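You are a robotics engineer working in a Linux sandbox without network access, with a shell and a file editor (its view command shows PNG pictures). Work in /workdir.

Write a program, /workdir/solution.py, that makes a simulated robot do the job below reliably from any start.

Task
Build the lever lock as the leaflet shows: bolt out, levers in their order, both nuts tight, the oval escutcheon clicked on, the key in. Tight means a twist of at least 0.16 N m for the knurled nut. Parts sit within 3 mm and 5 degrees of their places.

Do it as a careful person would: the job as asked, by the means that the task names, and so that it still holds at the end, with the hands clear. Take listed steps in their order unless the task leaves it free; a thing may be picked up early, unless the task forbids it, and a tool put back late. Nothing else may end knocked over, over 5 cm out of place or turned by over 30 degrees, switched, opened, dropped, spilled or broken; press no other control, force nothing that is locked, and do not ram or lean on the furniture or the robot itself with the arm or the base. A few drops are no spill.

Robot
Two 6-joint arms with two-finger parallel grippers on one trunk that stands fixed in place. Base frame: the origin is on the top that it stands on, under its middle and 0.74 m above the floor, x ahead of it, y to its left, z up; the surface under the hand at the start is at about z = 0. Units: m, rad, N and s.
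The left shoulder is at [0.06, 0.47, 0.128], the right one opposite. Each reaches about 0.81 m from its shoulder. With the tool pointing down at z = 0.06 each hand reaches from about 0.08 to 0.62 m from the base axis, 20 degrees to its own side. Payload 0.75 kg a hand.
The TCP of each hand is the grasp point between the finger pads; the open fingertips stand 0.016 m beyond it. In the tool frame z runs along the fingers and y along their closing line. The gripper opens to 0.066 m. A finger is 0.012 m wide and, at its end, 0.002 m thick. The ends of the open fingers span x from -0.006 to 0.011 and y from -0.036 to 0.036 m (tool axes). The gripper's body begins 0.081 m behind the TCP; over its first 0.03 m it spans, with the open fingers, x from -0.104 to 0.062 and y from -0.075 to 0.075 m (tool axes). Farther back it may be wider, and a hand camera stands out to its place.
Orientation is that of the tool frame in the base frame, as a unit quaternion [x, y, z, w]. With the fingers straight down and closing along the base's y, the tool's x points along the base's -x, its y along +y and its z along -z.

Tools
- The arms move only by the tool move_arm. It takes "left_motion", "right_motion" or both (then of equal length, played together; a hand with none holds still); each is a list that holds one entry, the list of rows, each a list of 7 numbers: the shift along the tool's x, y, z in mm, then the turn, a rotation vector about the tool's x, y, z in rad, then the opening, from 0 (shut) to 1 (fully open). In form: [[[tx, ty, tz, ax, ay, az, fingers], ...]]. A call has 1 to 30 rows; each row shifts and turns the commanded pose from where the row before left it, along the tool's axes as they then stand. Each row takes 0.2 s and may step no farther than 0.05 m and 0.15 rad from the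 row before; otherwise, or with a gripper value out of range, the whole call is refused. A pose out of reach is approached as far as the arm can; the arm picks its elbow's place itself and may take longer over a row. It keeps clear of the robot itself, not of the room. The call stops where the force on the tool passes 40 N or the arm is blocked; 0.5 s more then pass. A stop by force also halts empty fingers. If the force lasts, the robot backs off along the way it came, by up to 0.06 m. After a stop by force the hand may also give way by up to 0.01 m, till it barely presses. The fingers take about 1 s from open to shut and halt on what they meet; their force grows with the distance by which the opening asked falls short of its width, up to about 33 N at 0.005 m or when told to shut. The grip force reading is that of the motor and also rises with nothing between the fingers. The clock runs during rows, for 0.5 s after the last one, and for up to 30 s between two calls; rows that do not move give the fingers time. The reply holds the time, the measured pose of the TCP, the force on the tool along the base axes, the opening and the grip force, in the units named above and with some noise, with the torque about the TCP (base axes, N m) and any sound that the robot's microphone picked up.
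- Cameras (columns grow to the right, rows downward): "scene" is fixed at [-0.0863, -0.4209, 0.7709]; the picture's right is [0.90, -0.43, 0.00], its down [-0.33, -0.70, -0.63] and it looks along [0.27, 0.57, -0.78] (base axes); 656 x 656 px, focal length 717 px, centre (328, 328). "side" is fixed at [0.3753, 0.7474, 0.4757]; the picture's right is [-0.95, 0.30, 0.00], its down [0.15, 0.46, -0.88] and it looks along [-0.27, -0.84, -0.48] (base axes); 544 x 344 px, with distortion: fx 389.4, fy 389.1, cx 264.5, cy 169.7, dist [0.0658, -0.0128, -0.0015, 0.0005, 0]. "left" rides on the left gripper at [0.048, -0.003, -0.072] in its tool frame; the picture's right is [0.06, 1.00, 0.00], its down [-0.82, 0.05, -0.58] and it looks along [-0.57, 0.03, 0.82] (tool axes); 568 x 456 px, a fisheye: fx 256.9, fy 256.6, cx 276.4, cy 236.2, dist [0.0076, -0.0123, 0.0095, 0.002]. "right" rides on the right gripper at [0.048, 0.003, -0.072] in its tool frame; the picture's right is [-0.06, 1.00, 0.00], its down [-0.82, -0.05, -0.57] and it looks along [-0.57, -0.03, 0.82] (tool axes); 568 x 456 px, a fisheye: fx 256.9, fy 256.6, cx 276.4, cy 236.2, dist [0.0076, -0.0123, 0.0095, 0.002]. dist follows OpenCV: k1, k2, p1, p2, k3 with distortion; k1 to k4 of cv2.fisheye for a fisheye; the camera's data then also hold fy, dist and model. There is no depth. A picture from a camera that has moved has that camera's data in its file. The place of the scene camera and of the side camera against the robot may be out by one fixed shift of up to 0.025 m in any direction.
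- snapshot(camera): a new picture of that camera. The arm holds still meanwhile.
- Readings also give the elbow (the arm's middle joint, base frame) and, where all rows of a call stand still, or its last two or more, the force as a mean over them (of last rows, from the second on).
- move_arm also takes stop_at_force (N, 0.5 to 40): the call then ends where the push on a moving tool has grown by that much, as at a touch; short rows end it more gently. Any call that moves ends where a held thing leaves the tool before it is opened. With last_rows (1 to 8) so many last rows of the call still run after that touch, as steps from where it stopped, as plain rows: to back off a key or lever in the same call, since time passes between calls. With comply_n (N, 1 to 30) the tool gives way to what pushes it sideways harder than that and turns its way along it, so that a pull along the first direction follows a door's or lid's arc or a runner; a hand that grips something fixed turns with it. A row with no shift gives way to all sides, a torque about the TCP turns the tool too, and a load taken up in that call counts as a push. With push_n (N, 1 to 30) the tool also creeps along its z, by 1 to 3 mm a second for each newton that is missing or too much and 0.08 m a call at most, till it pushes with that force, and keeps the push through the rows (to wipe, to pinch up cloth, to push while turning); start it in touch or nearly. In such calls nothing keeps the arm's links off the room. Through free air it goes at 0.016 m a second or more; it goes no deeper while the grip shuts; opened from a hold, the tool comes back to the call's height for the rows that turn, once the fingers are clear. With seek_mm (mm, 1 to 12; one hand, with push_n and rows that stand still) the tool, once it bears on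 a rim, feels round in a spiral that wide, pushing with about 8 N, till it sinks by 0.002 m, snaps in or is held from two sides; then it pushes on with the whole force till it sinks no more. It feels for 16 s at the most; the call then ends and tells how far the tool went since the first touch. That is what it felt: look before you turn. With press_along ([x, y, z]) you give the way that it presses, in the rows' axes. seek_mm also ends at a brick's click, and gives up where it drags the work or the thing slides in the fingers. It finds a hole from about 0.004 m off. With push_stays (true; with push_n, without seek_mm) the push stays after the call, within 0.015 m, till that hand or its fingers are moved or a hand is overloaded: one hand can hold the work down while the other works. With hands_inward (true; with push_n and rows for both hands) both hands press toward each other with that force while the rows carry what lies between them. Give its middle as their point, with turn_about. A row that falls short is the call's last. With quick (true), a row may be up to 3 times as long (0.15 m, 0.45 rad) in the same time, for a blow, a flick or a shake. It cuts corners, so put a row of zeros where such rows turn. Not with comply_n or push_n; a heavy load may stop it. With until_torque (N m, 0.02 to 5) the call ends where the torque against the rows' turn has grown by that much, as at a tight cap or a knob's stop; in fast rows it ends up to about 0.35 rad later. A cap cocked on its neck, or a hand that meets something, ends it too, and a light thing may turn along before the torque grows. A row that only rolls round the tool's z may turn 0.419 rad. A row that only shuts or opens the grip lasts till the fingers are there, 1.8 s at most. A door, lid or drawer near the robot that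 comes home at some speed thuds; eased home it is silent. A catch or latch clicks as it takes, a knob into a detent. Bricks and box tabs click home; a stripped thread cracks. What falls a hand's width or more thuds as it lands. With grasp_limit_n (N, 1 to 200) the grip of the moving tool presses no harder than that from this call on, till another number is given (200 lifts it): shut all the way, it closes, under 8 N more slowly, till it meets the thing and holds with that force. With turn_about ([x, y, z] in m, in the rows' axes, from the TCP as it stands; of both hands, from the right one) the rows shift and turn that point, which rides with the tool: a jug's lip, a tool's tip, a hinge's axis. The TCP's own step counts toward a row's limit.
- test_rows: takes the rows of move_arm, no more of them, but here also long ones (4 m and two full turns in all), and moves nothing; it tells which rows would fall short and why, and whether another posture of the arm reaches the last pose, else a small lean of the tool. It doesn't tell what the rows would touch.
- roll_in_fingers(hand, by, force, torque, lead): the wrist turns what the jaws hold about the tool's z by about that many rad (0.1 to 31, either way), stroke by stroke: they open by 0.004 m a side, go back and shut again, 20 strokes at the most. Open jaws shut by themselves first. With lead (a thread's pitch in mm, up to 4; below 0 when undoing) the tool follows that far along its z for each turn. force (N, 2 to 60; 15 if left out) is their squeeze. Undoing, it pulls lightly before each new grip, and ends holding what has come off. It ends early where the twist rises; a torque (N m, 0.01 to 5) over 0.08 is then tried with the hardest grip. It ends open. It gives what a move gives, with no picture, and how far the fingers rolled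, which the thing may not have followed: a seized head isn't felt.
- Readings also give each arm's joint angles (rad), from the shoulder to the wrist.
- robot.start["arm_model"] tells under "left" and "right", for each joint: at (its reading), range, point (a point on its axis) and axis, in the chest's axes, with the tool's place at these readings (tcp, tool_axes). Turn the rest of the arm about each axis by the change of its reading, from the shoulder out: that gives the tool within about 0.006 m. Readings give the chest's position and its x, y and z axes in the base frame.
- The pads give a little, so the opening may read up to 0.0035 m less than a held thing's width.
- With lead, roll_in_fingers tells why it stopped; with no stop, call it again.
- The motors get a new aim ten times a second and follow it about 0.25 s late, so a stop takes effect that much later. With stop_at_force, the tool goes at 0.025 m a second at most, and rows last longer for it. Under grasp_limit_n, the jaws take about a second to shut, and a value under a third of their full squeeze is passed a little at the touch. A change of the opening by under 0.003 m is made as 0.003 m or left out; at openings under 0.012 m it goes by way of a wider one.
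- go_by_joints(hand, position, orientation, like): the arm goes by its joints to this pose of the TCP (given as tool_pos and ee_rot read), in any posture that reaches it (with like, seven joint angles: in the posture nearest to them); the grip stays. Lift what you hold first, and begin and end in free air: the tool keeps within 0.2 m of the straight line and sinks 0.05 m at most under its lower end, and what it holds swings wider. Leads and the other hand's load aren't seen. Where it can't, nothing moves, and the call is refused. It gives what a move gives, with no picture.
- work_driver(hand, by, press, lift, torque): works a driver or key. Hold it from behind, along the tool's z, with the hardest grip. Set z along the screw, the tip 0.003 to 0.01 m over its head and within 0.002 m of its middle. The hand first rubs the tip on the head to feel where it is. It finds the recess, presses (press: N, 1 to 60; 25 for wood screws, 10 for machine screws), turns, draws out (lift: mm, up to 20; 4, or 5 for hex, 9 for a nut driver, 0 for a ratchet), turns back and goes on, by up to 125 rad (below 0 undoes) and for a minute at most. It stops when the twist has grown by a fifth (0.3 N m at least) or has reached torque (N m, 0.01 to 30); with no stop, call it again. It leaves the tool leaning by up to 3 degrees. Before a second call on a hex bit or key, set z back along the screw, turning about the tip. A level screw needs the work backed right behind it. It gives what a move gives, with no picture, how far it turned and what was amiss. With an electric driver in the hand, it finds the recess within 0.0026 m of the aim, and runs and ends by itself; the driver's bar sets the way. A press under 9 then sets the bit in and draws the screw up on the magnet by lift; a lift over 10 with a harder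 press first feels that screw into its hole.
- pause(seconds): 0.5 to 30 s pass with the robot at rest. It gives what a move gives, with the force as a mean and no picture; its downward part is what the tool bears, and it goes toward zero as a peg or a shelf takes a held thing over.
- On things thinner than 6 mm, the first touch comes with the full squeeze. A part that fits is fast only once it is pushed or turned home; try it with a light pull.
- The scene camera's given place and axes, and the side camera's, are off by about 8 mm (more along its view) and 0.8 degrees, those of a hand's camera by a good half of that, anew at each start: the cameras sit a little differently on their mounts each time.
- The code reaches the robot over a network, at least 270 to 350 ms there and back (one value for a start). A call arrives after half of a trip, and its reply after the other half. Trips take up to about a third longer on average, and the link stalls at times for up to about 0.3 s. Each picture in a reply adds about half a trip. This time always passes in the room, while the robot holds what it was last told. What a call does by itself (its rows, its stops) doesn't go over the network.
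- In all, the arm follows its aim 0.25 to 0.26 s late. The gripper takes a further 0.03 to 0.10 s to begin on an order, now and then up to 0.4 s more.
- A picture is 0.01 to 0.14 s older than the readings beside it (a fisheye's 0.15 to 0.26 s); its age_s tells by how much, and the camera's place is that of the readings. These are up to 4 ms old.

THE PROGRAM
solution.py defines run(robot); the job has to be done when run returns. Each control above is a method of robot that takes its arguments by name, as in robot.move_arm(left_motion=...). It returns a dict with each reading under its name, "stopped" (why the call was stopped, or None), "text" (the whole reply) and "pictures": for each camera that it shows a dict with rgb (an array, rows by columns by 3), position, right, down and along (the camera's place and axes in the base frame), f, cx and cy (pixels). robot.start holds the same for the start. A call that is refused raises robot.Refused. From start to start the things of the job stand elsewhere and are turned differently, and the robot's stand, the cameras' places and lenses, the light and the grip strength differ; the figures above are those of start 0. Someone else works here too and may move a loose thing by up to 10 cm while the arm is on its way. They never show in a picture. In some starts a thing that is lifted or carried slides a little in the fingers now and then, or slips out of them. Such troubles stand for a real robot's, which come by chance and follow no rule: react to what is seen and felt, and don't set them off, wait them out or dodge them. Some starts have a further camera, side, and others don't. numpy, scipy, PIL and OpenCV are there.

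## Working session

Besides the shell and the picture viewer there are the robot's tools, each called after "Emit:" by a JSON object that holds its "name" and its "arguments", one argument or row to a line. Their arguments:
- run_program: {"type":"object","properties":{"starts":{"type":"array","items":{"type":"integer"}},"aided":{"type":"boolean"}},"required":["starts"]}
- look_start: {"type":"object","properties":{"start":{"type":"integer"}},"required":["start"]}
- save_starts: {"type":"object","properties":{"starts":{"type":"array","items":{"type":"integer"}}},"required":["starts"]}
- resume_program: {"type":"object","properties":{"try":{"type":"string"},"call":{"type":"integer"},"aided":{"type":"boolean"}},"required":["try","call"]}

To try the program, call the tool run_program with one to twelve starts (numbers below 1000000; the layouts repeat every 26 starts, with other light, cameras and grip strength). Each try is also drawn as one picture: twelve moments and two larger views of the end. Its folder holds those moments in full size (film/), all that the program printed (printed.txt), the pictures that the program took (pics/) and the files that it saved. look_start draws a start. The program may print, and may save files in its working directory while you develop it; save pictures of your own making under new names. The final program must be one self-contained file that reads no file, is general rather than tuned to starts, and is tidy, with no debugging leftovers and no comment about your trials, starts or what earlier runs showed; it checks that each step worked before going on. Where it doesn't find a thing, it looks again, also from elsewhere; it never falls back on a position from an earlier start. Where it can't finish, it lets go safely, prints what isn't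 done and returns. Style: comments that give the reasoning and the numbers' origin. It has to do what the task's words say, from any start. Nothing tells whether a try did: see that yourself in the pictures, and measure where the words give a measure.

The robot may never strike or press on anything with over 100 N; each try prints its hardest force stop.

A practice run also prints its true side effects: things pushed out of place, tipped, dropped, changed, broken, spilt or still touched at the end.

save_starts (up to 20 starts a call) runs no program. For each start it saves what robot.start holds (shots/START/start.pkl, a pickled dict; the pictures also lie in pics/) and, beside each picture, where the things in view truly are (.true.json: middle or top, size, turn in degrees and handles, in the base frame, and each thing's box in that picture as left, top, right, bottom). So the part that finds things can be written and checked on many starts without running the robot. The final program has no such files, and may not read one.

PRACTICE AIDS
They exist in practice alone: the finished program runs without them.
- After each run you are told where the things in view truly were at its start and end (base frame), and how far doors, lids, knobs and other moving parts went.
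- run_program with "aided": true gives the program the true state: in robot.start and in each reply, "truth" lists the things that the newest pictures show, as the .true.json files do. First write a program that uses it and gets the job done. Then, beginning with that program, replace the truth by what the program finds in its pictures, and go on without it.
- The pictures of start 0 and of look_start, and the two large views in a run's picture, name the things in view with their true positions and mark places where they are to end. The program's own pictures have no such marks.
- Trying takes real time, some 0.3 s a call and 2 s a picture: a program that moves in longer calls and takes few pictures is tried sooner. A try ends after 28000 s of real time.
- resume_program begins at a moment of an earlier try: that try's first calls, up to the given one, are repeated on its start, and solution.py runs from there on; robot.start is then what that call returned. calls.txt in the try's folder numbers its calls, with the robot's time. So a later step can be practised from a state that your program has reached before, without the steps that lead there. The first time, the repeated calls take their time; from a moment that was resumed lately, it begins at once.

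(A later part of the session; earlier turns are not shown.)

```bash
cd /workdir && wc -l src/*.py && cat src/m_handling.py
```

```text
   222 src/a_geometry.py
   222 src/b_view.py
    57 src/c_chain.py
   110 src/d_fingers.py
   248 src/e_parts.py
   211 src/f_arm.py
    94 src/g_relief.py
   264 src/h_search.py
   155 src/j_scene.py
   202 src/k_planning.py
   116 src/l_finding.py
   272 src/m_handling.py
   153 src/n_steps.py
   103 src/z_log.py
  2429 total

# --------------------------------------------------------------------------------------
# Handling
# --------------------------------------------------------------------------------------

# How far a part may be from where it is expected: mm along and degrees about x, y and z.
AT_REST = (5, 5, 2, 1.5, 1.5, 6)
JUST_SEEN = (1.5, 1.5, 1.5, 1, 1, 2)
ON_ITS_PINS = (0.5, 0.5, 4, 2, 2, 3)
ON_A_RIM = (3, 3, 1.5, 3, 3, 5)
IN_HAND = (1, 0.7, 1, 1, 2, 1.5)        # in the tool's axes, at the pads
SLID = (6, 1, 6, 3, 10, 3)
TWISTED = (8, 2, 6, 6, 10, 10)


def slid_poses(view, shape, T, pads, others, twists):
    """For each swing of a held part about the pads and each twist, the likeliest slide between them."""
    shifts = grid(np.arange(-9, 9.1, 0.75), [0], np.arange(-5, 9.1, 0.7)) @ pads[:3, :3].T
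    for twist, angle in itertools.product(twists, (0, 3, -3, 6, -6, 10, -10, 14, -14, 19, -19, 24, -24, 30, -30)):
        swung = pads @ turn(Y, angle) @ turn(Z, twist) @ inverse(pads) @ T
        outline = index, pixels, _, weights = view.outline(shape, swung, others)
        if len(index):
            slides = view.project(carry(swung, shape.points[index]) + shifts[:, None]) - pixels
            scores = view.matches(outline, slides, 1) / weights.sum() - 0.005 * np.linalg.norm(shifts, axis=1)
            yield pose(shifts[scores.argmax()]) @ swung


def check_hand(scene, arm):
    """Sees how the part sits in the fingers. It is taken to sit as before, unless it is seen
    clearly better once it has slid between the pads or swung about them. Tells whether it is
    made out well enough to go by."""
    part = arm.held
    if not arm.holds:
        raise Trouble("the %s slipped out of the fingers" % part.name)
    view, others = scene.look(arm), scene.things(part)
    pads, prior = arm.tool @ shift(PAD, 0, TIP - 3), arm.tool @ inverse(arm.anchor)
    firm = doubt(IN_HAND, inverse(prior) @ pads)
    found = fit(part.shape, part.pose, [view], firm, prior=prior, others=others)
    # Where its sides are not parallel, a slide twists it too, and the pads come nearer together.
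    twisted = part.name != "key" and (abs(arm.opening - arm.anchor_opening) > 0.5 or found.support < 0.55)
    loose = doubt(TWISTED if twisted else SLID, inverse(prior) @ pads)
    part.pose = found.pose
    if part.name == "key":          # its round bow rolls between the pads at a touch
        rolls = {a: shift(z=70) @ turn(Y, a) @ shift(z=-70) for a in range(-30, 31, 1)}
        roll = rolls[max(rolls, key=lambda a: view.evidence(part.shape, part.pose @ rolls[a], others) - abs(a))]
        arm.anchor, prior = inverse(roll) @ arm.anchor, prior @ roll
        part.pose = fit(part.shape, part.pose @ roll, [view], firm, prior=prior, others=others).pose
    best = view.evidence(part.close_up, part.pose, others)
    best += 30 + 0.3 * max(best, 0)
    for T in slid_poses(view, part.close_up, prior, pads, others, (0, 5, -5, 10, -10) if twisted else (0,)):
        T = fit(part.close_up, T, [view], loose, (3, 2, 1.5)[not twisted:], prior, others).pose
        mm, degrees = gap(pads, T @ inverse(prior) @ pads)
        evidence = view.evidence(part.close_up, T, others) - 3 * mm - 2 * degrees
        if evidence > best:
            best, part.pose = evidence, T
            arm.anchor, arm.anchor_opening = inverse(T) @ arm.tool, arm.opening
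    arm.hold = inverse(part.pose) @ arm.tool
    return part.name == "key" or fit(part.shape, part.pose, [view], firm, (1.5,), others=others).support > 0.48


def check_place(scene, arm, part, first):
    """Sees where exactly the part lies under the hand; gives by how much (mm, degrees) that differs."""
    view = scene.look(arm)
    found = scene.track(part, [view], part.pose, *((AT_REST, 24) if first else (JUST_SEEN, 8)))
    if first:
        rate(part, found, [Foreground(view, scene.ground())], scene.relief(part), scene.things(part))
    # From close by, the upright key mirrors what is round it, so that few of its edges show.
    if found.rating < PLAUSIBLE - 0.1 and found.support < (0.18 if in_holder(part, found.pose) else 0.55):
        raise Trouble("the %s is not where it was" % part.name)
    before, part.pose = part.pose, part.levelled(found.pose)
    return part.apart(before, part.pose)


def pick(scene, part, take):
    arm = take.arm
    part.pose, arm.fingers = part.pose @ take.alike, take.opening
    for _ in range(3):
        scene.travel(arm, above(part.pose @ take.hold, LOOK))
        if max(check_place(scene, arm, part, True)) < 8:
            break
    arm.reach(above(part.pose @ take.hold, 12), 2.2)
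    check_place(scene, arm, part, False)
    relief = scene.relief(part)
    rise = relief.rise(relief.settled(part.shape, part.pose) @ take.hold, (take.grip.width - 2, take.opening))
    tool = above(part.pose @ take.hold, np.clip(rise + take.grip.clear, 0, 2))
    if all(arm.reach(tool, within, stride=6) > within + 1.5 for within in (1.0, 1.5, 2.0)):
        raise Trouble("the fingers do not get down beside the " + part.name)
    # The pads will centre the part between them and turn it square to them.
    miss = as_step(inverse(part.pose @ take.hold) @ arm.tool)
    arm.grip(0)
    arm.held, arm.anchor_opening = part, arm.opening
    # A rough grip's width is known only roughly. Far less than that, the pads may have the case's wall.
    arm.width = take.grip.width + take.rough * np.clip(arm.opening + 1 - take.grip.width, -3, 3)
    arm.hold = arm.anchor = take.hold @ as_pose(miss * (1, 0, 1, 0, 1, 0))
    if not arm.holds:
        raise Trouble("the grip missed the " + part.name)
    arm.reach(above(arm.tool, 40 if in_holder(part, part.pose) else 20), stride=8)
    check_hand(scene, arm)
    arm.anchor = arm.hold


def withdraw(arm, height=35):
    """Takes the hand straight up, as far towards that height as it reaches."""
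    target = next(filter(arm.line, (above(arm.tool, share * height) for share in (1, 0.75, 0.5, 0.25))), None)
    if target is not None:
        arm.reach(target, 5, stride=10)


def let_go(scene, arm, spare):
    scene.carry_along(arm)
    arm.grip(arm.width + spare)
    arm.held = None
    withdraw(arm)
    arm.grip(WIDEST)


def set_down(scene, arm, put):
    part = arm.held
    scene.travel(arm, above(put @ arm.hold, 25))
    check_hand(scene, arm)
    tool = put @ arm.hold
    drop = max(scene.relief(part).rise(tool, (arm.width - 3, arm.width + 10)), -1)
    if drop > 20:
        raise NoWay("no room for the hand to set the %s down" % part.name)
    hover = above(tool, max(drop, 5))
    arm.reach(hover, 1.5, stride=8)
    if (arm.tool - hover)[2, 3] > 6:
        scene.stages = [spot for spot in scene.stages if np.linalg.norm(spot - part.middle[:2]) > 80]
        withdraw(arm)
        raise NoWay("something has been put where the %s was to lie" % part.name)
    arm.reach(above(tool, drop), stride=3, touching=True)
    let_go(scene, arm, 10)
    part.pose = put


def fetch(scene, part):
    """Gets the part into a hand, held so that it can be seated; gives that arm, or None if the
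    part has fallen into its place."""
    for _ in range(7):
        # The first pictures, from afar, are only trusted for a part that can lie but one way.
        sure = not part.upset and part.pose is not None and (len(part.rests) == 1 or in_holder(part, part.pose))
        take = plan(scene, part) if sure else None
        if take is None:
            find(scene, part)
            if part.is_seated(part.pose, part.pinned):
                part.failures.append(part.pose @ part.grips[0].holds[0])    # in case a closer look disagrees
                return None
            take = plan(scene, part)
        if take is None:            # it may be something else, so the search begins anew
            part.failures.append(pose(part.middle - TIP * Z))
            part.pose = None
            raise Trouble("no way to take the " + part.name)
        part.failures.append(part.pose @ take.alike @ take.hold)
        pick(scene, part, take)
        part.failures.pop()
        if take.rough:
            part.upset = True
            get_rid_of(scene, take.arm)
        elif take.put is not None:
            set_down(scene, take.arm, take.put)
            part.pose = take.ends
        else:
            return take.arm
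    raise Trouble("the %s does not come to lie upright" % part.name)


def wiggle(arm, seat, hold, radius):
    """Rubs a part over its seat, at the height at which it is held up and with a light push, in
    circles that grow and shrink, so that it finds its way in."""
    # Levelling a tilted part must not press it down; and a push far from the pads would tip it.
    level, path = shift(z=max((arm.tool - seat @ hold)[2, 3], (arm.tool @ inverse(hold) - seat)[2, 3])) @ seat, []
    newtons = 2 if np.hypot(*carry(hold, (PAD, 0, TIP))[:2]) > 40 else 4
    for a in np.linspace(0, 10 * np.pi, 51):
        size = radius * np.sin(a / 10)
        at = level @ shift(size * np.cos(a), size * np.sin(a)) @ turn(Z, 0.7 * size * np.sin(0.6 * a))
        path.append(arm.solve(at @ hold, arm.q, 0.1))
    if all(q is not None for q in path):
        arm.follow(np.array(path) + arm.push(newtons), stride=radius, touching=True)


def align(scene, arm, hover):
    """Brings the held part to the pose over its seat, as exactly as friction allows."""
    for _ in range(6 if arm.held.name == "key" else 3):
        arm.reach(hover @ arm.hold, 0.8)
        clear = check_hand(scene, arm)
        off = as_step(inverse(hover) @ arm.held.pose)
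        if clear and np.hypot(*off[:2]) < 0.9 and np.abs(off[3:]).max() < 1:
            return
    if not clear:
        raise Trouble("it is not clear how the %s sits in the fingers" % arm.held.name)


def sink(scene, arm, seat, height):
    """Lowers the held part to that height over its seat; tells whether it got there."""
    part, aim = arm.held, shift(z=height) @ seat
    short = 7 if part.name == "key" and height < 6 else 1.5         # a key that far in slides the rest by itself
    for radius in (0,) if part.name == "key" else (0, 1.4, 2.4):      # rubbing would only lever the key round
        if radius:
            wiggle(arm, seat, arm.hold, radius)
        arm.reach(aim @ arm.hold, stride=4, touching=True)
        check_hand(scene, arm)
        off = as_step(inverse(aim) @ part.pose)
        if off[2] < short and np.hypot(*off[3:5]) < 3:
            return True
    return False


def lead_in(scene, arm):
    """Takes the held part over its pins or into its hole, down to where it is let go."""
    part = arm.held
    for _ in range(8 if part.name == "key" else 5):
        cost, seat, drop = seating(arm, part, arm.hold, arm.width, scene.relief(part), 1.5)
        if cost == np.inf:
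            raise Trouble("the %s cannot be seated as it is held" % part.name)
        hover = shift(z=part.entry + (3 if arm is scene.left else 6)) @ seat
        if part.name == "cap":      # it will hide the case, so the hand takes its bearings beside it
            scene.travel(arm, shift(0, -50, 5) @ hover @ arm.hold)
            scene.look(arm)
        if max(gap(part.pose, hover)) > 8:
            scene.travel(arm, shift(z=5) @ hover @ arm.hold)
            check_hand(scene, arm)
        align(scene, arm, hover)
        if part.name == "nut":      # it only goes as far as the thread's start
            drop = THREAD
        heights = [h for h in (part.entry - 7, part.entry - 16) if h > drop + 3] + [drop]
        if all(sink(scene, arm, seat, height) for height in heights):
            return seat, drop
        arm.reach(shift(z=hover[2, 3] - part.pose[2, 3]) @ arm.tool, 3, stride=6)
        check_hand(scene, arm)
    raise Trouble("the %s does not go in" % part.name)


def get_rid_of(scene, arm):
    """Sets the held part down: the key into its holder if it can, anything else on a free place,
    as nearly flat as the hand can lay it, or in the last resort right where it is."""
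    part, relief = arm.held, scene.relief(arm.held, planning=True)
    if part.name == "key" and lean_of(arm.hold) < 65 and strain(arm, shift(*HOLDER) @ arm.hold, 40) < np.inf:
        scene.travel(arm, shift(*HOLDER, 36) @ arm.hold)
        for _ in range(4):
            align(scene, arm, shift(*HOLDER, 30))
            if sink(scene, arm, shift(*HOLDER), 20) and sink(scene, arm, shift(*HOLDER), 2):
                return let_go(scene, arm, 12)
            arm.reach(above(arm.tool, 10), 3)
    rests, turned = part.rests[part.name == "key":], pose(axes=part.pose[:3, :3])
    left = turned @ inverse(min(rests, key=lambda rest: tilt_of(turned @ inverse(rest)) + tilt_of(rest) / 6))
    tipped = turn(np.cross(left[:3, 2], Z), min(tilt_of(left), 25)) @ turned       # so that it topples flat
    options = [(setting(arm, put, arm.hold, arm.width, relief, 15) + gap(put, part.pose)[1] / 30 + extra, put)
               for rest, extra in [(rest, 0) for rest in rests] + [(tipped, 4), (turned, 10)]
               for put in stages(scene, part, rest, relief)]
    for cost, put in sorted(options, key=lambda option: option[0])[:20:4]:
        with contextlib.suppress(NoWay):
            if cost < np.inf:
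                return set_down(scene, arm, put)
    arm.reach(relief.lowered(part.shape, part.pose) @ arm.hold, stride=4, touching=True)
    let_go(scene, arm, 10)


def put_away(scene, arm):
    """After trouble: frees the hand, and sets down what it still holds."""
    part = arm.held
    scene.carry_along(arm)
    if arm.holds:
        withdraw(arm, max(RIM + 20 - carry(part.pose, part.shape.corners)[:, 2].min(), 1))
        check_hand(scene, arm)
        get_rid_of(scene, arm)
    elif arm not in scene.parked:
        if part:                    # it will have fallen straight down
            part.pose = scene.relief(part).lowered(part.shape, part.pose)
        arm.held = None
        arm.grip(max(arm.opening + 4, arm.fingers))
        if arm.tool[2, 3] < 65:
            withdraw(arm, 70 - arm.tool[2, 3])
```

```bash
cd /workdir && cat src/n_steps.py && cat sh.py && ls
```

```text
# --------------------------------------------------------------------------------------
# The leaflet's steps
# --------------------------------------------------------------------------------------

TWIST = 0.25                        # N m; 0.16 is asked for, and the reading is good to about 0.05


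def check_seat(scene, arm, part, pinned):
    """Makes sure that the part is down in its place; if one picture leaves doubt, by more.
    Gives the pose at which it is seen."""
    seat = min((part.seat @ alike for alike in part.alike), key=lambda T: gap(T, part.pose)[1])
    pictures = itertools.chain([scene.look(arm)], looks(scene, carry(seat, part.shape.middle), 62))
    # From one side alone, a key that stands on the rim of its collar looks like one that leans.
    heights = (0, 4, 8) if part.name == "key" else (0,)
    views = list(itertools.islice(pictures, len(heights)))
    for view in itertools.chain([views.pop()], pictures):
        views.append(view)
        found = max((scene.track(part, views, shift(z=height) @ seat, *((ON_ITS_PINS, 8) if pinned else (ON_A_RIM, 16)))
                     for height in heights), key=lambda f: f.support)
        # The edges might be those of the lever below or of the comb's pocket, but not the colour.
        colour = own_colour(part, found.pose, [Foreground(view, scene.ground())], scene.things(part))
        part.pose, part.placed = found.pose, found.support > 0.45 and colour > 0.12 and part.is_seated(found.pose, pinned)
        if part.placed:
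            part.pose = seat
            return found.pose
        if len(views) == 3:
            break
    raise Trouble("the %s is not down in its place" % part.name)


def place(scene, arm, part):
    """From the hand into the lock. A nut stays in the fingers, on top of its stud."""
    if arm is None:                 # it seems to have got there by itself
        scene.use(scene.left)
        check_seat(scene, scene.left, part, part.pinned)
        return
    seat, drop = lead_in(scene, arm)
    arm.heard = ""
    if part.name == "nut":
        arm.held, part.placed = None, True
        return
    if part.name == "bolt":
        # The levers' gates only go over its stump if it is right out, with its slot's end at the pivot.
        arm.reach(shift(0, 1.2, drop) @ seat @ arm.hold, stride=2, touching=True)
    if part.name == "key":
        # Its tip has to find a collar on the case's floor. Rocked about the keyhole, it feels for that.
        home = shift(z=-4) @ seat
        arm.reach(home @ arm.hold, stride=2, touching=True)
        wiggle(arm, home, arm.hold, 2)
        arm.reach(home @ arm.hold, stride=2, touching=True)
    let_go(scene, arm, 12 if part.name in ("cap", "key") else 3)       # there is little room in the case
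    if part.name != "escutcheon":
        check_seat(scene, arm, part, part.pinned)


def screw_down(scene, nut):
    """Rolls the nut down its stud, about six turns, till it holds against the twist and a further
    try gets no farther than the pads slip."""
    arm, width, has_held = scene.left, nut.grips[0].width, False
    for _ in range(6):
        # The hand wanders a little with each stroke, so it is set true on the stud before each call.
        on_stud = shift(z=nut.pose[2, 3] - nut.seat[2, 3]) @ nut.seat
        tool = on_stud @ turn(Z, yaw_of(arm.tool @ DOWN)) @ nut.grips[0].holds[0]
        if gap(arm.tool, tool)[0] > 10:
            arm.fingers = width + 12
            scene.travel(arm, above(tool, 15))
        if arm.fingers > 0:
            arm.reach(tool, 1.0, stride=4)
        reply = arm.read(scene.robot.roll_in_fingers(hand=arm.hand, by=20, force=15, lead=PITCH, torque=TWIST))
        arm.fingers, arm.slack = arm.opening, np.zeros(6)
        if arm.opening < width + 4:     # a tight nut can lever the fingers off, so that they shut
            arm.grip(width + 12)
        sunk = min(reply["fingers rolled"] * PITCH / (2 * np.pi), on_stud[2, 3] - nut.seat[2, 3])
        found = scene.track(nut, [scene.look(arm)], shift(z=-sunk) @ on_stud, ON_ITS_PINS, 8)
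        nut.pose, nut.placed = found.pose, found.support > 0.4
        if not nut.placed:
            raise Trouble("the nut has come off its stud")
        if has_held and reply["fingers rolled"] < 4:
            withdraw(arm)
            arm.grip(WIDEST)
            try:
                return check_seat(scene, arm, nut, pinned=True)
            finally:                # it is on its thread, whatever is seen
                nut.placed = True
        has_held = "torque asked for" in (reply["stopped"] or "")
    raise Trouble("the nut does not come tight")


def click_on(scene, part):
    """The escutcheon may lie on the rim of its recess, which is only 0.7 mm wider all round. Two
    fingertips, set beside the ends of its slot, rub it in lightly and then press till it snaps."""
    arm = scene.left
    seen = check_seat(scene, arm, part, pinned=False)
    tips = min((downward(0, 0, 3, yaw) @ shift(-PAD, 0, -TIP) for yaw in (90, -90)),
               key=lambda T: strain(arm, part.pose @ T, 30) + gap(part.pose @ T, arm.tool)[1] / 90)
    if "snap" not in arm.heard:
        arm.fingers, on_it = 27, shift(*seen[:2, 3], part.seat[2, 3]) @ turn(Z, yaw_of(seen)) @ tips
        scene.travel(arm, above(on_it, 12))
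        scene.look(arm)
        arm.reach(above(on_it, 4), 1.0)
        arm.reach(above(on_it, -1.5), stride=3, touching=True)
        wiggle(arm, part.pose, tips, 3)
        for newtons in (15, 22, 28, 34):
            if "snap" not in arm.heard:
                arm.press(newtons)
        withdraw(arm)
        arm.grip(WIDEST)
    if "snap" not in arm.heard:
        raise Trouble("the escutcheon does not click on")
    check_seat(scene, arm, part, pinned=True)


def assemble(scene, part):
    """One step, taken up again from wherever the part has got to if something goes wrong, until
    that leads nowhere: the same trouble comes again and again."""
    troubles = []
    while len(troubles) < 14 and all(troubles.count(trouble) < 6 for trouble in troubles):
        try:
            for arm in scene.arms if part.upset else ():
                put_away(scene, arm)
            if not part.placed:
                place(scene, fetch(scene, part), part)
            if part.name == "nut":
                screw_down(scene, part)
            if part.name == "escutcheon":
                click_on(scene, part)
            return True
        except Trouble as trouble:
            print("Trouble:", trouble)
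            troubles.append(str(trouble))
            part.upset = True
    return False


def run(robot):
    scene = Scene(robot)
    to_do = list(scene.parts)
    try:
        survey(scene)
        while to_do and assemble(scene, to_do[0]):
            part = to_do.pop(0)
            if part.name == "cap":
                scene.fix(part)
    except (Trouble, robot.Refused) as trouble:
        print("Trouble:", trouble)
    for arm in scene.arms:
        try:
            put_away(scene, arm)
            scene.park(arm)
        except (Trouble, robot.Refused) as trouble:
            print("Trouble:", trouble)
    print("Not done: " + ", ".join(part.name for part in to_do) if to_do else "The lock is built.")
"""sh.py run:n[,n..] ... [-r raw] : fits drawn, cropped"""
from dev import *
ims=[]; raw='-r' in sys.argv; sc=3; cols=3; W=520
for a in sys.argv[1:]:
    if a.startswith('-c'): cols=int(a[2:])
    if a.startswith('-w'): W=int(a[2:])
for a in sys.argv[1:]:
    if a[0]=='-': continue
    r,ns=a.split(':'); L=log(r)
    for n in map(int,ns.split(',')):
        e=L[n-1]; v=viewof(e); items=[(KIT[i].shape,T) for i,T,s in e.get('fits',[])][-1:]
        if items and '-f' not in sys.argv:
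            uv=v.project(carry(items[0][1],items[0][0].corners)); c=(uv.min(0)+uv.max(0))/2; h=min(max(np.ptp(uv,axis=0).max()/2+20,50),225)
            c=np.clip(c,h,np.array([568,456])-h); crop=(c[0]-h,c[1]-h,c[0]+h,c[1]+h)
        else: crop=(56,0,512,456); h=228
        k=W/(2*h)
        for it in ([[]] if raw else [])+[items or [(WORLD,np.eye(4))]]:
            im=cv2.resize(overlay(v,it,k,crop),(W,W)); cv2.putText(im,f'{r[4:]}:{n}',(4,16),0,0.55,(0,255,255),2); ims.append(im)
while len(ims)%cols: ims.append(ims[0]*0)
cv2.imwrite('v/a.png',np.vstack([np.hstack(ims[i:i+cols]) for i in range(0,len(ims),cols)]))
__pycache__
anch5.py
cams5.pkl
cams5b.pkl
case_fit.pkl
case_fit2.pkl
case_fit3.pkl
col.pkl
col0.pkl
col1.pkl
dev.py
ed.py
ed1.py
ed2.py
ed3.py
ed4.py
ed5.py
ed6.py
ex
fg.py
finger.pkl
inhand.pkl
inhand2.pkl
inhand_r0.pkl
inhand_r1.pkl
logs.py
m2.py
m_bolt.py
m_case.py
m_case2.py
m_case3.py
m_finger.py
m_parts.py
mk.sh
mont.py
moves021.pkl
o0.txt
o1
o1.txt
o14
o2
o_33
o_39
o_44
o_55
old
p.py
pics
runs
s1.py
s10.py
s11.py
s12.py
s13.py
s14.py
s15.py
s16.py
s17.py
s18.py
s19.py
s2.py
s20.py
s21.py
s22.py
s23.py
s24.py
s25.py
s26.py
s27.py
s28.py
s29.py
s3.py
s30.py
s31.py
s32.py
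s33.py
s34.py
s35.py
s4.py
s40.py
s41.py
s42.py
s5.py
s50.py
s51.py
s52.py
s53.py
s54.py
s55.py
s56.py
s5b.py
s6.py
s7.py
s8.py
s9.py
s9b.py
sec.sh
sh.py
shots
solution.py
src
start0
sub.py
t.py
t1.py
t2.py
t3.py
t4.py
t5.py
t6.py
t8.pkl
truth.py
v
```

```bash
cd /workdir && python3 sh.py 028_start183:641,647,656,677,706,840 -r -c4 -w380 && grep -n "key" src/e_parts.py | head -40
```

```text
15:HOLDER = (-76, -250)                # the hole of the key's holder
39:    """The case, the blocks that hold it, the key's holder and the board's label."""
110:        return min((T @ alike @ inverse(rest) for rest in self.stances for alike in self.alike), key=tilt_of)
120:        return min((gap(A @ alike @ middle, B @ middle) for alike in self.alike), key=lambda both: both[1])
196:    keyhole = np.vstack([3.1 * np.c_[np.cos(a), np.sin(a)], [(-2.6, 1.85), (-14.8, 1.85), (-14.8, -1.85), (-2.6, -1.85)]])
199:                   Prism(oval(*BOSS, 31.4, 18.9, 32), CAP, 13, [keyhole + KEYHOLE]),
231:def key():
239:    return Part("key", shape, "steel", shift(*KEYHOLE, FLOOR), grips, RIM + 17.5 - FLOOR, 3, (0, 0, 60),
248:            cap(), *map(nut, STUDS), escutcheon(), key()]
```

View /workdir/v/a.png

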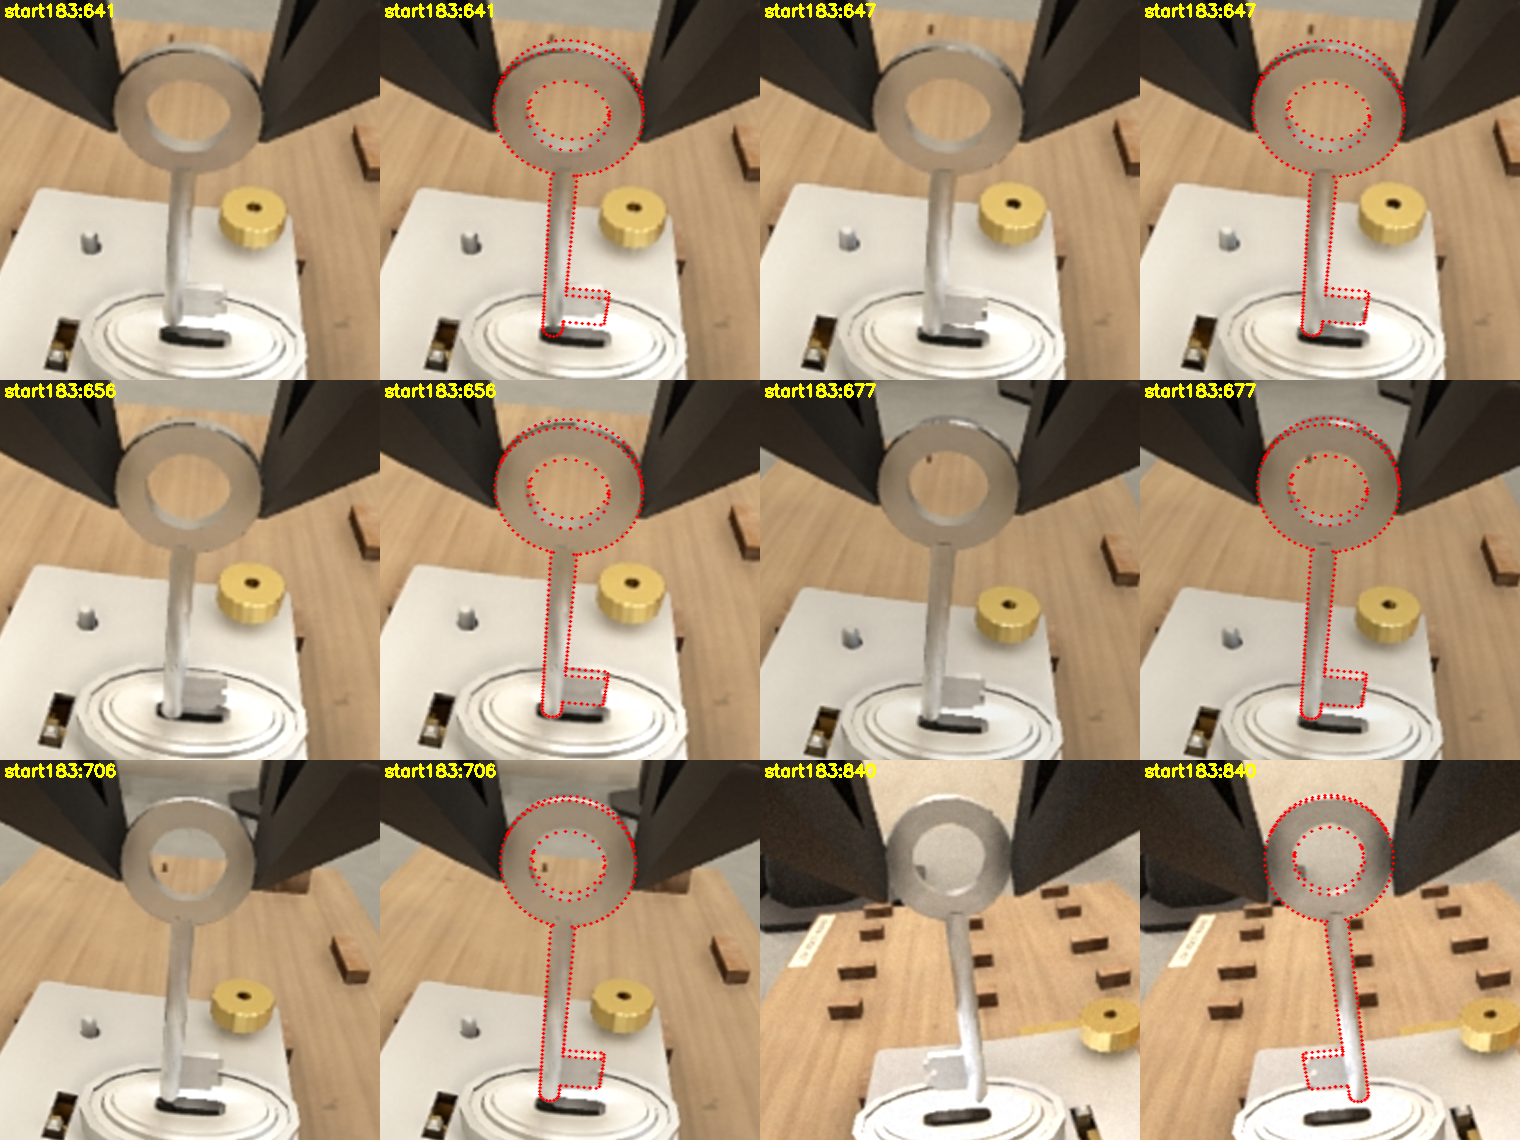

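```bash
cd /workdir && sed -n 186,248p src/e_parts.py && cat dev.py | head -80 && cat src/j_scene.py
```

```text
    places = [((14 - belly) / 2, 57.5, 14 + belly, 0), (0.7, 2, 22, 7), ((14 - belly) / 2, 28, 14 + belly, 2)]
    grips = [Grip((x, y, -0.5), X, width, 4, SOME_PITCH[1:-1], cost=cost, clear=-1.2) for x, y, width, cost in places[:2]]
    grips += [Grip((x, y, 1.2), X, width, 4, ANY_PITCH, False, cost=cost / 2, clear=-1.2) for x, y, width, cost in places]
    return Part(colour + " lever", shape, colour, shift(*PIVOT, height), grips, PIVOT_TOP - height, min(26 - height, 10),
                (0, 13, LEVER), falls=[turn(X, 180)], perches=[turn(Y, 90), turn(Y, -90)],
                brinks=[brink(X, (0, -9, 0)), brink(-X, (0, 61, 0))])


def cap():
    a = np.radians(np.linspace(-140, 140, 17))
    keyhole = np.vstack([3.1 * np.c_[np.cos(a), np.sin(a)], [(-2.6, 1.85), (-14.8, 1.85), (-14.8, -1.85), (-2.6, -1.85)]])
    holes = [oval(*stud, 2.9) for stud in STUDS] + [oval(*PIVOT, 3.7), box(18.6, 25.5, -1.9, 17.9)]
    shape = Shape([Prism(rounded_box(-50, 50, -62, 62, 3), 0, CAP, holes, rims="t"),
                   Prism(oval(*BOSS, 31.4, 18.9, 32), CAP, 13, [keyhole + KEYHOLE]),
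                   Prism(oval(*BOSS, 31.4, 18.9, 32), 13, 15, [oval(*BOSS, 29, 17.2, 32)], rims="t")])
    part = Part("cap", shape, "steel", shift(z=RIM), [Grip((*BOSS, 8), Y, 40, 3)], STUD_TOP - RIM, 1, (0, 0, CAP))
    # Its holes would be mistaken for the tops of the pins that stand through them.
    part.cover = Shape([Prism(rounded_box(-50, 50, -62, 62, 3), 0, 14)])
    return part


def nut(stud):
    hole = [oval(0, 0, 2.7, corners=16)]
    shape = Shape([Prism(oval(0, 0, 11.7), 5, 14, hole), Prism(oval(0, 0, 5.5, corners=16), 0, 5, hole)], spacing=1.5)
    # The final grip has the nut on the tool's own axis, about which the wrist will turn it.
    return Part("nut", shape, "brass", shift(*stud, RIM + CAP),
                [Grip((0, 0, 9.5), Y, 23.4, 1.5, pad=0), Grip((0, 0, 9.5), Y, 23.4, 3, ANY_PITCH, False),
                 Grip((0, 0, 7), Z, 14, 2, final=False)],
                STUD_TOP - RIM - CAP, 0, alike=[turn(Z, a) for a in range(15, 360, 15)],
                rests=[turn(Y, 90), turn(Y, 180)], falls=[turn(Y, 39)])


def escutcheon():
    # A thin, shiny dome: only its rim and its slot show steadily. That the slot lies higher than
    # the rim is all that tells which way up it is.
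    rim, top, slot = oval(0, 0, 28.2, 16.6, 32), oval(0, 0, 17, 7.5), rounded_box(-9.8, 9.8, -3.3, 3.3, 2.5)
    lines = [((*a, z), (*b, z), out) for ring, z, out in ((rim, 1, Z), (rim, 0, -Z), (slot, 3.5, Z), (slot, 3.4, -Z))
             for a, b in zip(ring, np.roll(ring, 1, 0))]
    shape = Shape([Prism(rim, 0, 1, [top], rims=""), Prism(top, 3.4, 3.5, [slot], rims="")], lines, 1.5)
    grips = [Grip((0, 0, 1), Y, 33, 3, clear=-1.2), Grip((0, 0, 1), X, 56.4, 3, cost=4, clear=-1.2),
             Grip((0, 0, 1.5), Y, 33, 4, ANY_PITCH, False, clear=-1.2)]
    return Part("escutcheon", shape, "steel", shift(*BOSS, RIM + 13), grips, 2, 5, alike=[turn(Z, 180)],
                falls=[turn(X, 180)], brinks=[brink(Y, (28.2, 0, 0))])


def key():
    shape = Shape([Prism(oval(0, 0, 2.65, corners=16), 0, 57, rims="bs"),
                   Prism(oval(0, 70, 14, corners=32), -1.9, 1.9, [oval(0, 70, 7.7)], turn(X, 90)),
                   Prism(box(-13.2, -2, -1.2, 1.2), 5.5, 17)], spacing=1.5)
    grip = Grip((0, 0, 70), X, 28, 5, ANY_PITCH, clear=-1.2)
    # From straight above, the hand's camera would see the ring alone and not where the tip is.
    grip.holds = [hold for hold in grip.holds if abs(carry(hold, (48, 0, -72))[1]) > 40]
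    grips = [grip, Grip((0, 0, 45), X, 5.3, 2, (90, -90), False, cost=3, clear=-1.2)]
    return Part("key", shape, "steel", shift(*KEYHOLE, FLOOR), grips, RIM + 17.5 - FLOOR, 3, (0, 0, 60),
                rests=[turn(X, 90), turn(X, -90)], perches=[turn(Y, -90), turn(Y, 81)])


def kit():
    """The parts in the order of the leaflet's steps."""
    levers = [("red", 19.0, -1.4), ("white", 13.2, 1.6), ("blue", 16.1, 0.1),
              ("black", 21.0, -2.4), ("green", 14.6, 0.8), ("purple", 17.6, -0.7)]
    return [comb(), ward(), bolt(), *(lever(colour, level, *cut) for level, (colour, *cut) in enumerate(levers)),
            cap(), *map(nut, STUDS), escutcheon(), key()]
import pickle,glob,sys,os
_src=sorted(glob.glob('/workdir/src/[a-y]_*.py'))
for _f in _src: exec(compile(open(_f).read(),_f,'exec'))
from mont import mont
from logs import pics,bgr
np.set_printoptions(precision=2, suppress=True, linewidth=170)
def rect(v,T,x0,x1,y0,y1,sc=8,grid=10):
    """top view of plane z=0 of frame T; picture up = +x, left = +y"""
    xs=np.arange(x1,x0,-1/sc); ys=np.arange(y1,y0,-1/sc)
    P=np.stack([*np.meshgrid(xs,ys,indexing='ij'),np.zeros((len(xs),len(ys)))],-1)
    im=v.sample(v.rgb,v.project(carry(T,P)),cv2.INTER_CUBIC)
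    im=np.ascontiguousarray(np.clip(im,0,255).astype(np.uint8)[:,:,::-1])
    if grid:
        o=im.copy()
        for x in np.arange(np.ceil(x0/grid)*grid,x1,grid):
            r=int(round((x1-x)*sc)); cv2.line(o,(0,r),(im.shape[1],r),(0,0,255),1); cv2.putText(im,str(int(x)),(0,r-2),0,0.45,(255,255,0),1)
        for y in np.arange(np.ceil(y0/grid)*grid,y1,grid):
            c=int(round((y1-y)*sc)); cv2.line(o,(c,0),(c,im.shape[0]),(0,0,255),1); cv2.putText(im,str(int(y)),(c+2,12),0,0.45,(255,255,0),1)
        im=cv2.addWeighted(im,0.7,o,0.3,0)
    return im
def overlay(v,items,sc=3,crop=None,rot=True,pad=15):
    im=cv2.resize(np.clip(v.rgb,0,255).astype(np.uint8)[:,:,::-1],None,fx=sc,fy=sc,interpolation=cv2.INTER_CUBIC)
    allp=[]
    cols=[(0,0,255),(255,0,255),(0,255,0),(255,255,0),(0,255,255)]
    for k,(sh,T) in enumerate(items):
        s=sh.seen_from(carry(inverse(T),v.eye))
        uv=v.project(carry(T,sh.points[s]))
        if k==0: allp=uv
        for u in uv: cv2.circle(im,tuple(int(round(c*4)) for c in np.clip((u+0.5)*sc-0.5,-1e4,1e4)),4,cols[k%5],-1,cv2.LINE_AA,2)
    if crop is True:
        lo=np.maximum(allp.min(0)-pad,0);hi=allp.max(0)+pad; crop=(lo[0],lo[1],hi[0],hi[1])
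    if crop is not None:
        x0,y0,x1,y1=[int(c*sc) for c in crop]; im=im[y0:y1,x0:x1]
    return cv2.rotate(im,cv2.ROTATE_180) if rot else im
def zoom(v,crop,sc=4,grid=20):
    x0,y0,x1,y1=crop
    im=cv2.resize(np.clip(v.rgb[y0:y1,x0:x1],0,255).astype(np.uint8)[:,:,::-1],None,fx=sc,fy=sc,interpolation=cv2.INTER_CUBIC)
    for x in range(-(-x0//grid)*grid,x1,grid):
        c=int((x-x0+0.5)*sc); cv2.putText(im,str(x),(c+2,12),0,0.45,(255,255,0),1)
        for y in range(-(-y0//grid)*grid,y1,grid):
            r=int((y-y0+0.5)*sc); cv2.drawMarker(im,(c,r),(0,0,255),cv2.MARKER_CROSS,7)
    for y in range(-(-y0//grid)*grid,y1,grid):
        cv2.putText(im,str(y),(0,int((y-y0+0.5)*sc)-2),0,0.45,(255,255,0),1)
    return im
def dark_mask(v,th=62):
    """crude finger mask for offline work"""
    g=cv2.GaussianBlur(v.rgb,(0,0),1.0)
    m=((g.max(2)<th)&((g[...,1]-g[...,0])<4)).astype(np.uint8)
    m=cv2.morphologyEx(m,cv2.MORPH_OPEN,np.ones((5,5),np.uint8))
    n,l=cv2.connectedComponents(m)
    keep=set(l[:,0])|set(l[:,-1])|set(l[-1]); keep.discard(0)
    return np.isin(l,list(keep))
def common_mask(V,th=0.85):
    med=np.percentile(np.array([v.rgb.max(2) for v in V]),75,axis=0)
    m=(med<75).astype(np.uint8)
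    m=cv2.dilate(m,np.ones((7,7),np.uint8))
    for v in V: v.free[m>0]=0
def bundle(make,params,free,obs,rounds=(2,1.5,1.5),fixpose=False,verbose=True,psig=3.0,slack=None,skip=()):
    """make(params,counts)->Shape ; obs: list of [view,T,others]; refines params[free] and each T"""
    p0=dict(params); params=dict(params); glare=np.zeros(len(obs)); T0=[o[1].copy() for o in obs]
    for reach in rounds:
        S=make(params,None)
        dS=[]
        for k in free:
            q=dict(params); q[k]+=0.02; dS.append((make(q,S.counts).points-S.points)/0.02)
        dS=np.array(dS).reshape(len(free),len(S.points),3)
        tr=[]
        for v,T,oth in obs:
            idx,px,n,w=v.outline(S,T,oth); off,f,sg=v.trace(px,n,reach)
            tr.append((idx,n,(px*n).sum(1)+off,w*f,sg))
        dp=np.zeros(len(free)); N=len(free)+7*len(obs)
        for it in range(5):
            H=np.zeros((N,N)); g=np.zeros(N); rms=[]
            pts=S.points+np.tensordot(dp,dS,1)
            for j,(o,(idx,n,aim,w,sg)) in enumerate(zip(obs,tr)):
                v,T,_=o; P=pts[idx]; at=v.project(carry(T,P))
                ac=np.stack([((v.project(carry(T,P+0.05*a))-at)*n).sum(1) for a in (X,Y,Z)],1)/0.05
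                J=np.c_[(dS[:,idx]*ac).sum(2).T,ac,np.radians(np.cross(P,ac)),-sg]
                r=aim-(at*n).sum(1)+glare[j]*sg
                ww=w/(1+(r/(0.3*reach+0.1))**2)**2

# --------------------------------------------------------------------------------------
# The scene: what is known of the table, and how the hand cameras keep it up to date
# --------------------------------------------------------------------------------------

# Hand poses in the base frame from which the case is looked for, and at which a hand waits.
STATIONS = {"left": [(260, 130, 200, 0), (300, 200, 230, -50), (230, 60, 250, 0)],
            "right": [(270, -180, 220, 90), (220, -130, 240, 70), (330, -130, 240, 110)]}
PARKS = {"left": (320, 430, 200), "right": (320, -430, 200)}

# Places on the board and the table where a part may be set down if nothing else lies there.
STAGES = [(-5, -105), (-10, -150), (20, -200), (90, -150), (90, -90), (90, -20), (90, 40), (-95, -60), (-95, 0),
          (-95, 60), (31, 190), (-44, 190), (60, -345), (-20, -345), (-175, 60), (60, 340)]

# The robot's own pole and shoulders, as round steps: place in the base frame, radius, height.
STANDS = [((0, 0), 52, 45), ((0, 0), 33, 92), ((0, 0), 20, 900),
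          *(((60, y), radius, height) for y in (470, -470) for radius, height in [(126, -4), (66, 70), (45, 170)])]


def downward(x, y, z, yaw=0, pitch=0):
    return shift(x, y, z) @ turn(Z, yaw) @ turn(Y, pitch) @ DOWN


class Scene:
    def __init__(self, robot):
        self.robot = robot
        self.arms = self.left, self.right = Arm(robot, "left"), Arm(robot, "right")
        self.parts = kit()
        self.fixtures = Shape(fixture_prisms())
        self.world = Shape(fixture_prisms() + board_prisms())
        self.leaflet = None         # its foot's middle and direction
        self.stages = STAGES
        self.parked = set()

    def loose(self, but=None):
        return [(part.shape, part.pose) for part in self.parts if part.pose is not None and part is not but]

    def things(self, but=None):
        """All that may hide a part."""
        return [(self.fixtures, np.eye(4))] + self.loose(but)

    def ground(self):
        """The heights of the table, of the robot's pole and shoulders, and of the leaflet."""
        ground = np.full(Relief.CELLS.shape[:2], TABLE, np.float32)
        base = np.average([arm.state[:2] for arm in self.arms], 0, [1 / np.diag(arm.cov)[:2] ** 2 for arm in self.arms])
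        for place, radius, height in STANDS:
            cv2.circle(ground, tuple(int(c) for c in base + place - Relief.CORNER), radius, height, -1)
        if self.leaflet is not None:
            x, y, yaw = self.leaflet
            behind, along = ((Relief.CELLS - (x, y)) @ turn(Z, yaw)[:2, :2]).transpose(2, 0, 1)
            height = np.minimum((behind + 2) / LEAFLET[0], 1) * LEAFLET[2] * (np.abs(along) < LEAFLET[1] / 2 + 8)
            ground = np.maximum(ground, TABLE + height)
        return ground.astype(np.float32)

    def relief(self, but=None, planning=False):
        """Plans keep a wider berth, so that they still hold when things are seen a little differently."""
        return Relief(self.ground(), [(self.world, np.eye(4))] + self.loose(but), 12 if planning else 5)

    def park(self, arm):
        if arm not in self.parked:
            target = pose(arm.state[:3]) @ downward(*PARKS[arm.hand])
            if arm.mount is None:   # it starts high above everything
                arm.reach(target)
            else:
                self.move(arm, target)
            self.parked.add(arm)

    def use(self, arm):
        """Only one hand at a time is over the board."""
        self.park(self.right if arm is self.left else self.left)
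        self.parked.discard(arm)

    def move(self, arm, target):
        self.carry_along(arm)
        load = carry(inverse(arm.hold), arm.held.shape.points[::3]) if arm.held else ()
        relief = self.relief(arm.held)
        path = route(arm, target, relief, load)
        out = None if path else way_out(arm, relief, load)
        if out and arm.follow(out, stride=10):
            path = route(arm, target, relief, load)
        if path is None:
            raise NoWay("no clear way for the %s hand" % arm.hand)
        if not arm.follow(path):
            raise Trouble("the %s hand was stopped on its way" % arm.hand)

    def travel(self, arm, target):
        self.use(arm)
        self.move(arm, target)

    def find_case(self, arm):
        """First bearings for an arm: its fingers tell how its camera sits, the case where it is."""
        self.use(arm)
        best = 0
        for station in STATIONS[arm.hand]:
            arm.reach(pose(arm.state[:3]) @ downward(*station))
            view = arm.snapshot()
            fingers = find_fingers(view, arm.chain.forward(arm.q), arm.opening)
            if fingers.support > best:
                best, arm.mount = fingers.support, inverse(fingers.pose) @ view.pose
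            if best < 0.85 and station != STATIONS[arm.hand][-1]:
                continue
            # The case is the one large blue-green thing on the table.
            spots = grid(np.arange(50, 480, 4), np.arange(-250, 400, 4), [24]).reshape(-1, 108, 3) + arm.state[:3]
            pixels = arm.place(view).project(spots)
            red, green, _ = view.sample(view.smoothed, pixels).transpose(2, 0, 1)
            teal = np.clip((green - red) / (green + red + 20), -0.1, 0.2) * view.is_free(pixels)
            teal = cv2.blur(teal, (23, 29)) - cv2.blur(teal, (41, 47))
            arm.state[:2] -= spots.reshape(-1, 3)[teal.argmax(), :2]
            view.pose = arm.tool @ arm.mount
            case = Shape(case_prisms())
            guesses = sweep(view, case, [shift(z=z) @ turn(Z, a) for z in (-15, 0, 15) for a in range(-8, 9, 2)], 36, 3)
            cov = arm.doubts()[1]
            found = max((fit(self.world, T @ shift(*nudge), [view], cov, (8, 6, 4, 3, 2, 1.5), np.eye(4))
                         for _, T in guesses for nudge in ((0, 0), (3, 3), (-3, -3))), key=lambda f: f.support)
            if found.support > 0.55:
                arm.learn(view, found)
                return view
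        raise Trouble("the case was not found")

    def look(self, arm):
        """A picture from where the hand is; the case and the board in it tell where that is."""
        view = arm.place(arm.snapshot())
        self.carry_along(arm)
        others, cov = [(part.cover, part.pose) for part in self.parts if part.pose is not None], arm.doubts()[1]
        found = fit(self.world, np.eye(4), [view], cov, (6, 4, 3, 2, 1.5), others=others)
        if found.support < 0.7 and found.count > 40:
            # The board can slide, and a fit can lock on to the wrong side of a wall: look farther afield.
            starts = sweep(view, self.world, [shift(z=z) for z in (-4, 0, 4)], 16, others=others, keep=3)
            wide = arm.doubts(UPSET)[1]
            rival = max((fit(self.world, T, [view], wide, prior=np.eye(4), others=others) for _, T in starts),
                        key=lambda f: f.support, default=found)
            if rival.support > max(found.support + 0.04, 0.46) + 6 / found.count:
                arm.cov, found = arm.cov + UPSET, rival
        if found.support > 0.4 + 4 / max(found.count, 1):
            arm.learn(view, found)
            self.carry_along(arm)
        return view

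    def carry_along(self, arm):
        if arm.held:
            arm.held.pose = arm.tool @ inverse(arm.hold)

    def track(self, part, views, guess, sigmas, radius=12):
        """Fits a part near where it is expected; `sigmas` tell how near, in the world's axes."""
        others, middle = self.things(part), pose(part.shape.middle)
        cov = doubt(sigmas, middle @ pose(axes=guess[:3, :3].T))
        turns = [guess @ middle @ turn(guess[2, :3], a * sigmas[5]) @ inverse(middle) for a in (-1, 0, 1)]
        starts = [guess] + [T for _, T in sweep(views[-1], part.shape, turns, radius, others=others, keep=2)]
        return max((fit(part.shape, T, views, cov, prior=guess, others=others) for T in starts), key=lambda f: f.support)

    def fix(self, part):
        """Makes a seated part one of the fixed things by which the hands take their bearings."""
        prisms = [prism.moved(part.seat) for prism in part.shape.prisms]
        self.fixtures, self.world = Shape(self.fixtures.prisms + prisms), Shape(self.world.prisms + prisms)
        part.pose = None
```

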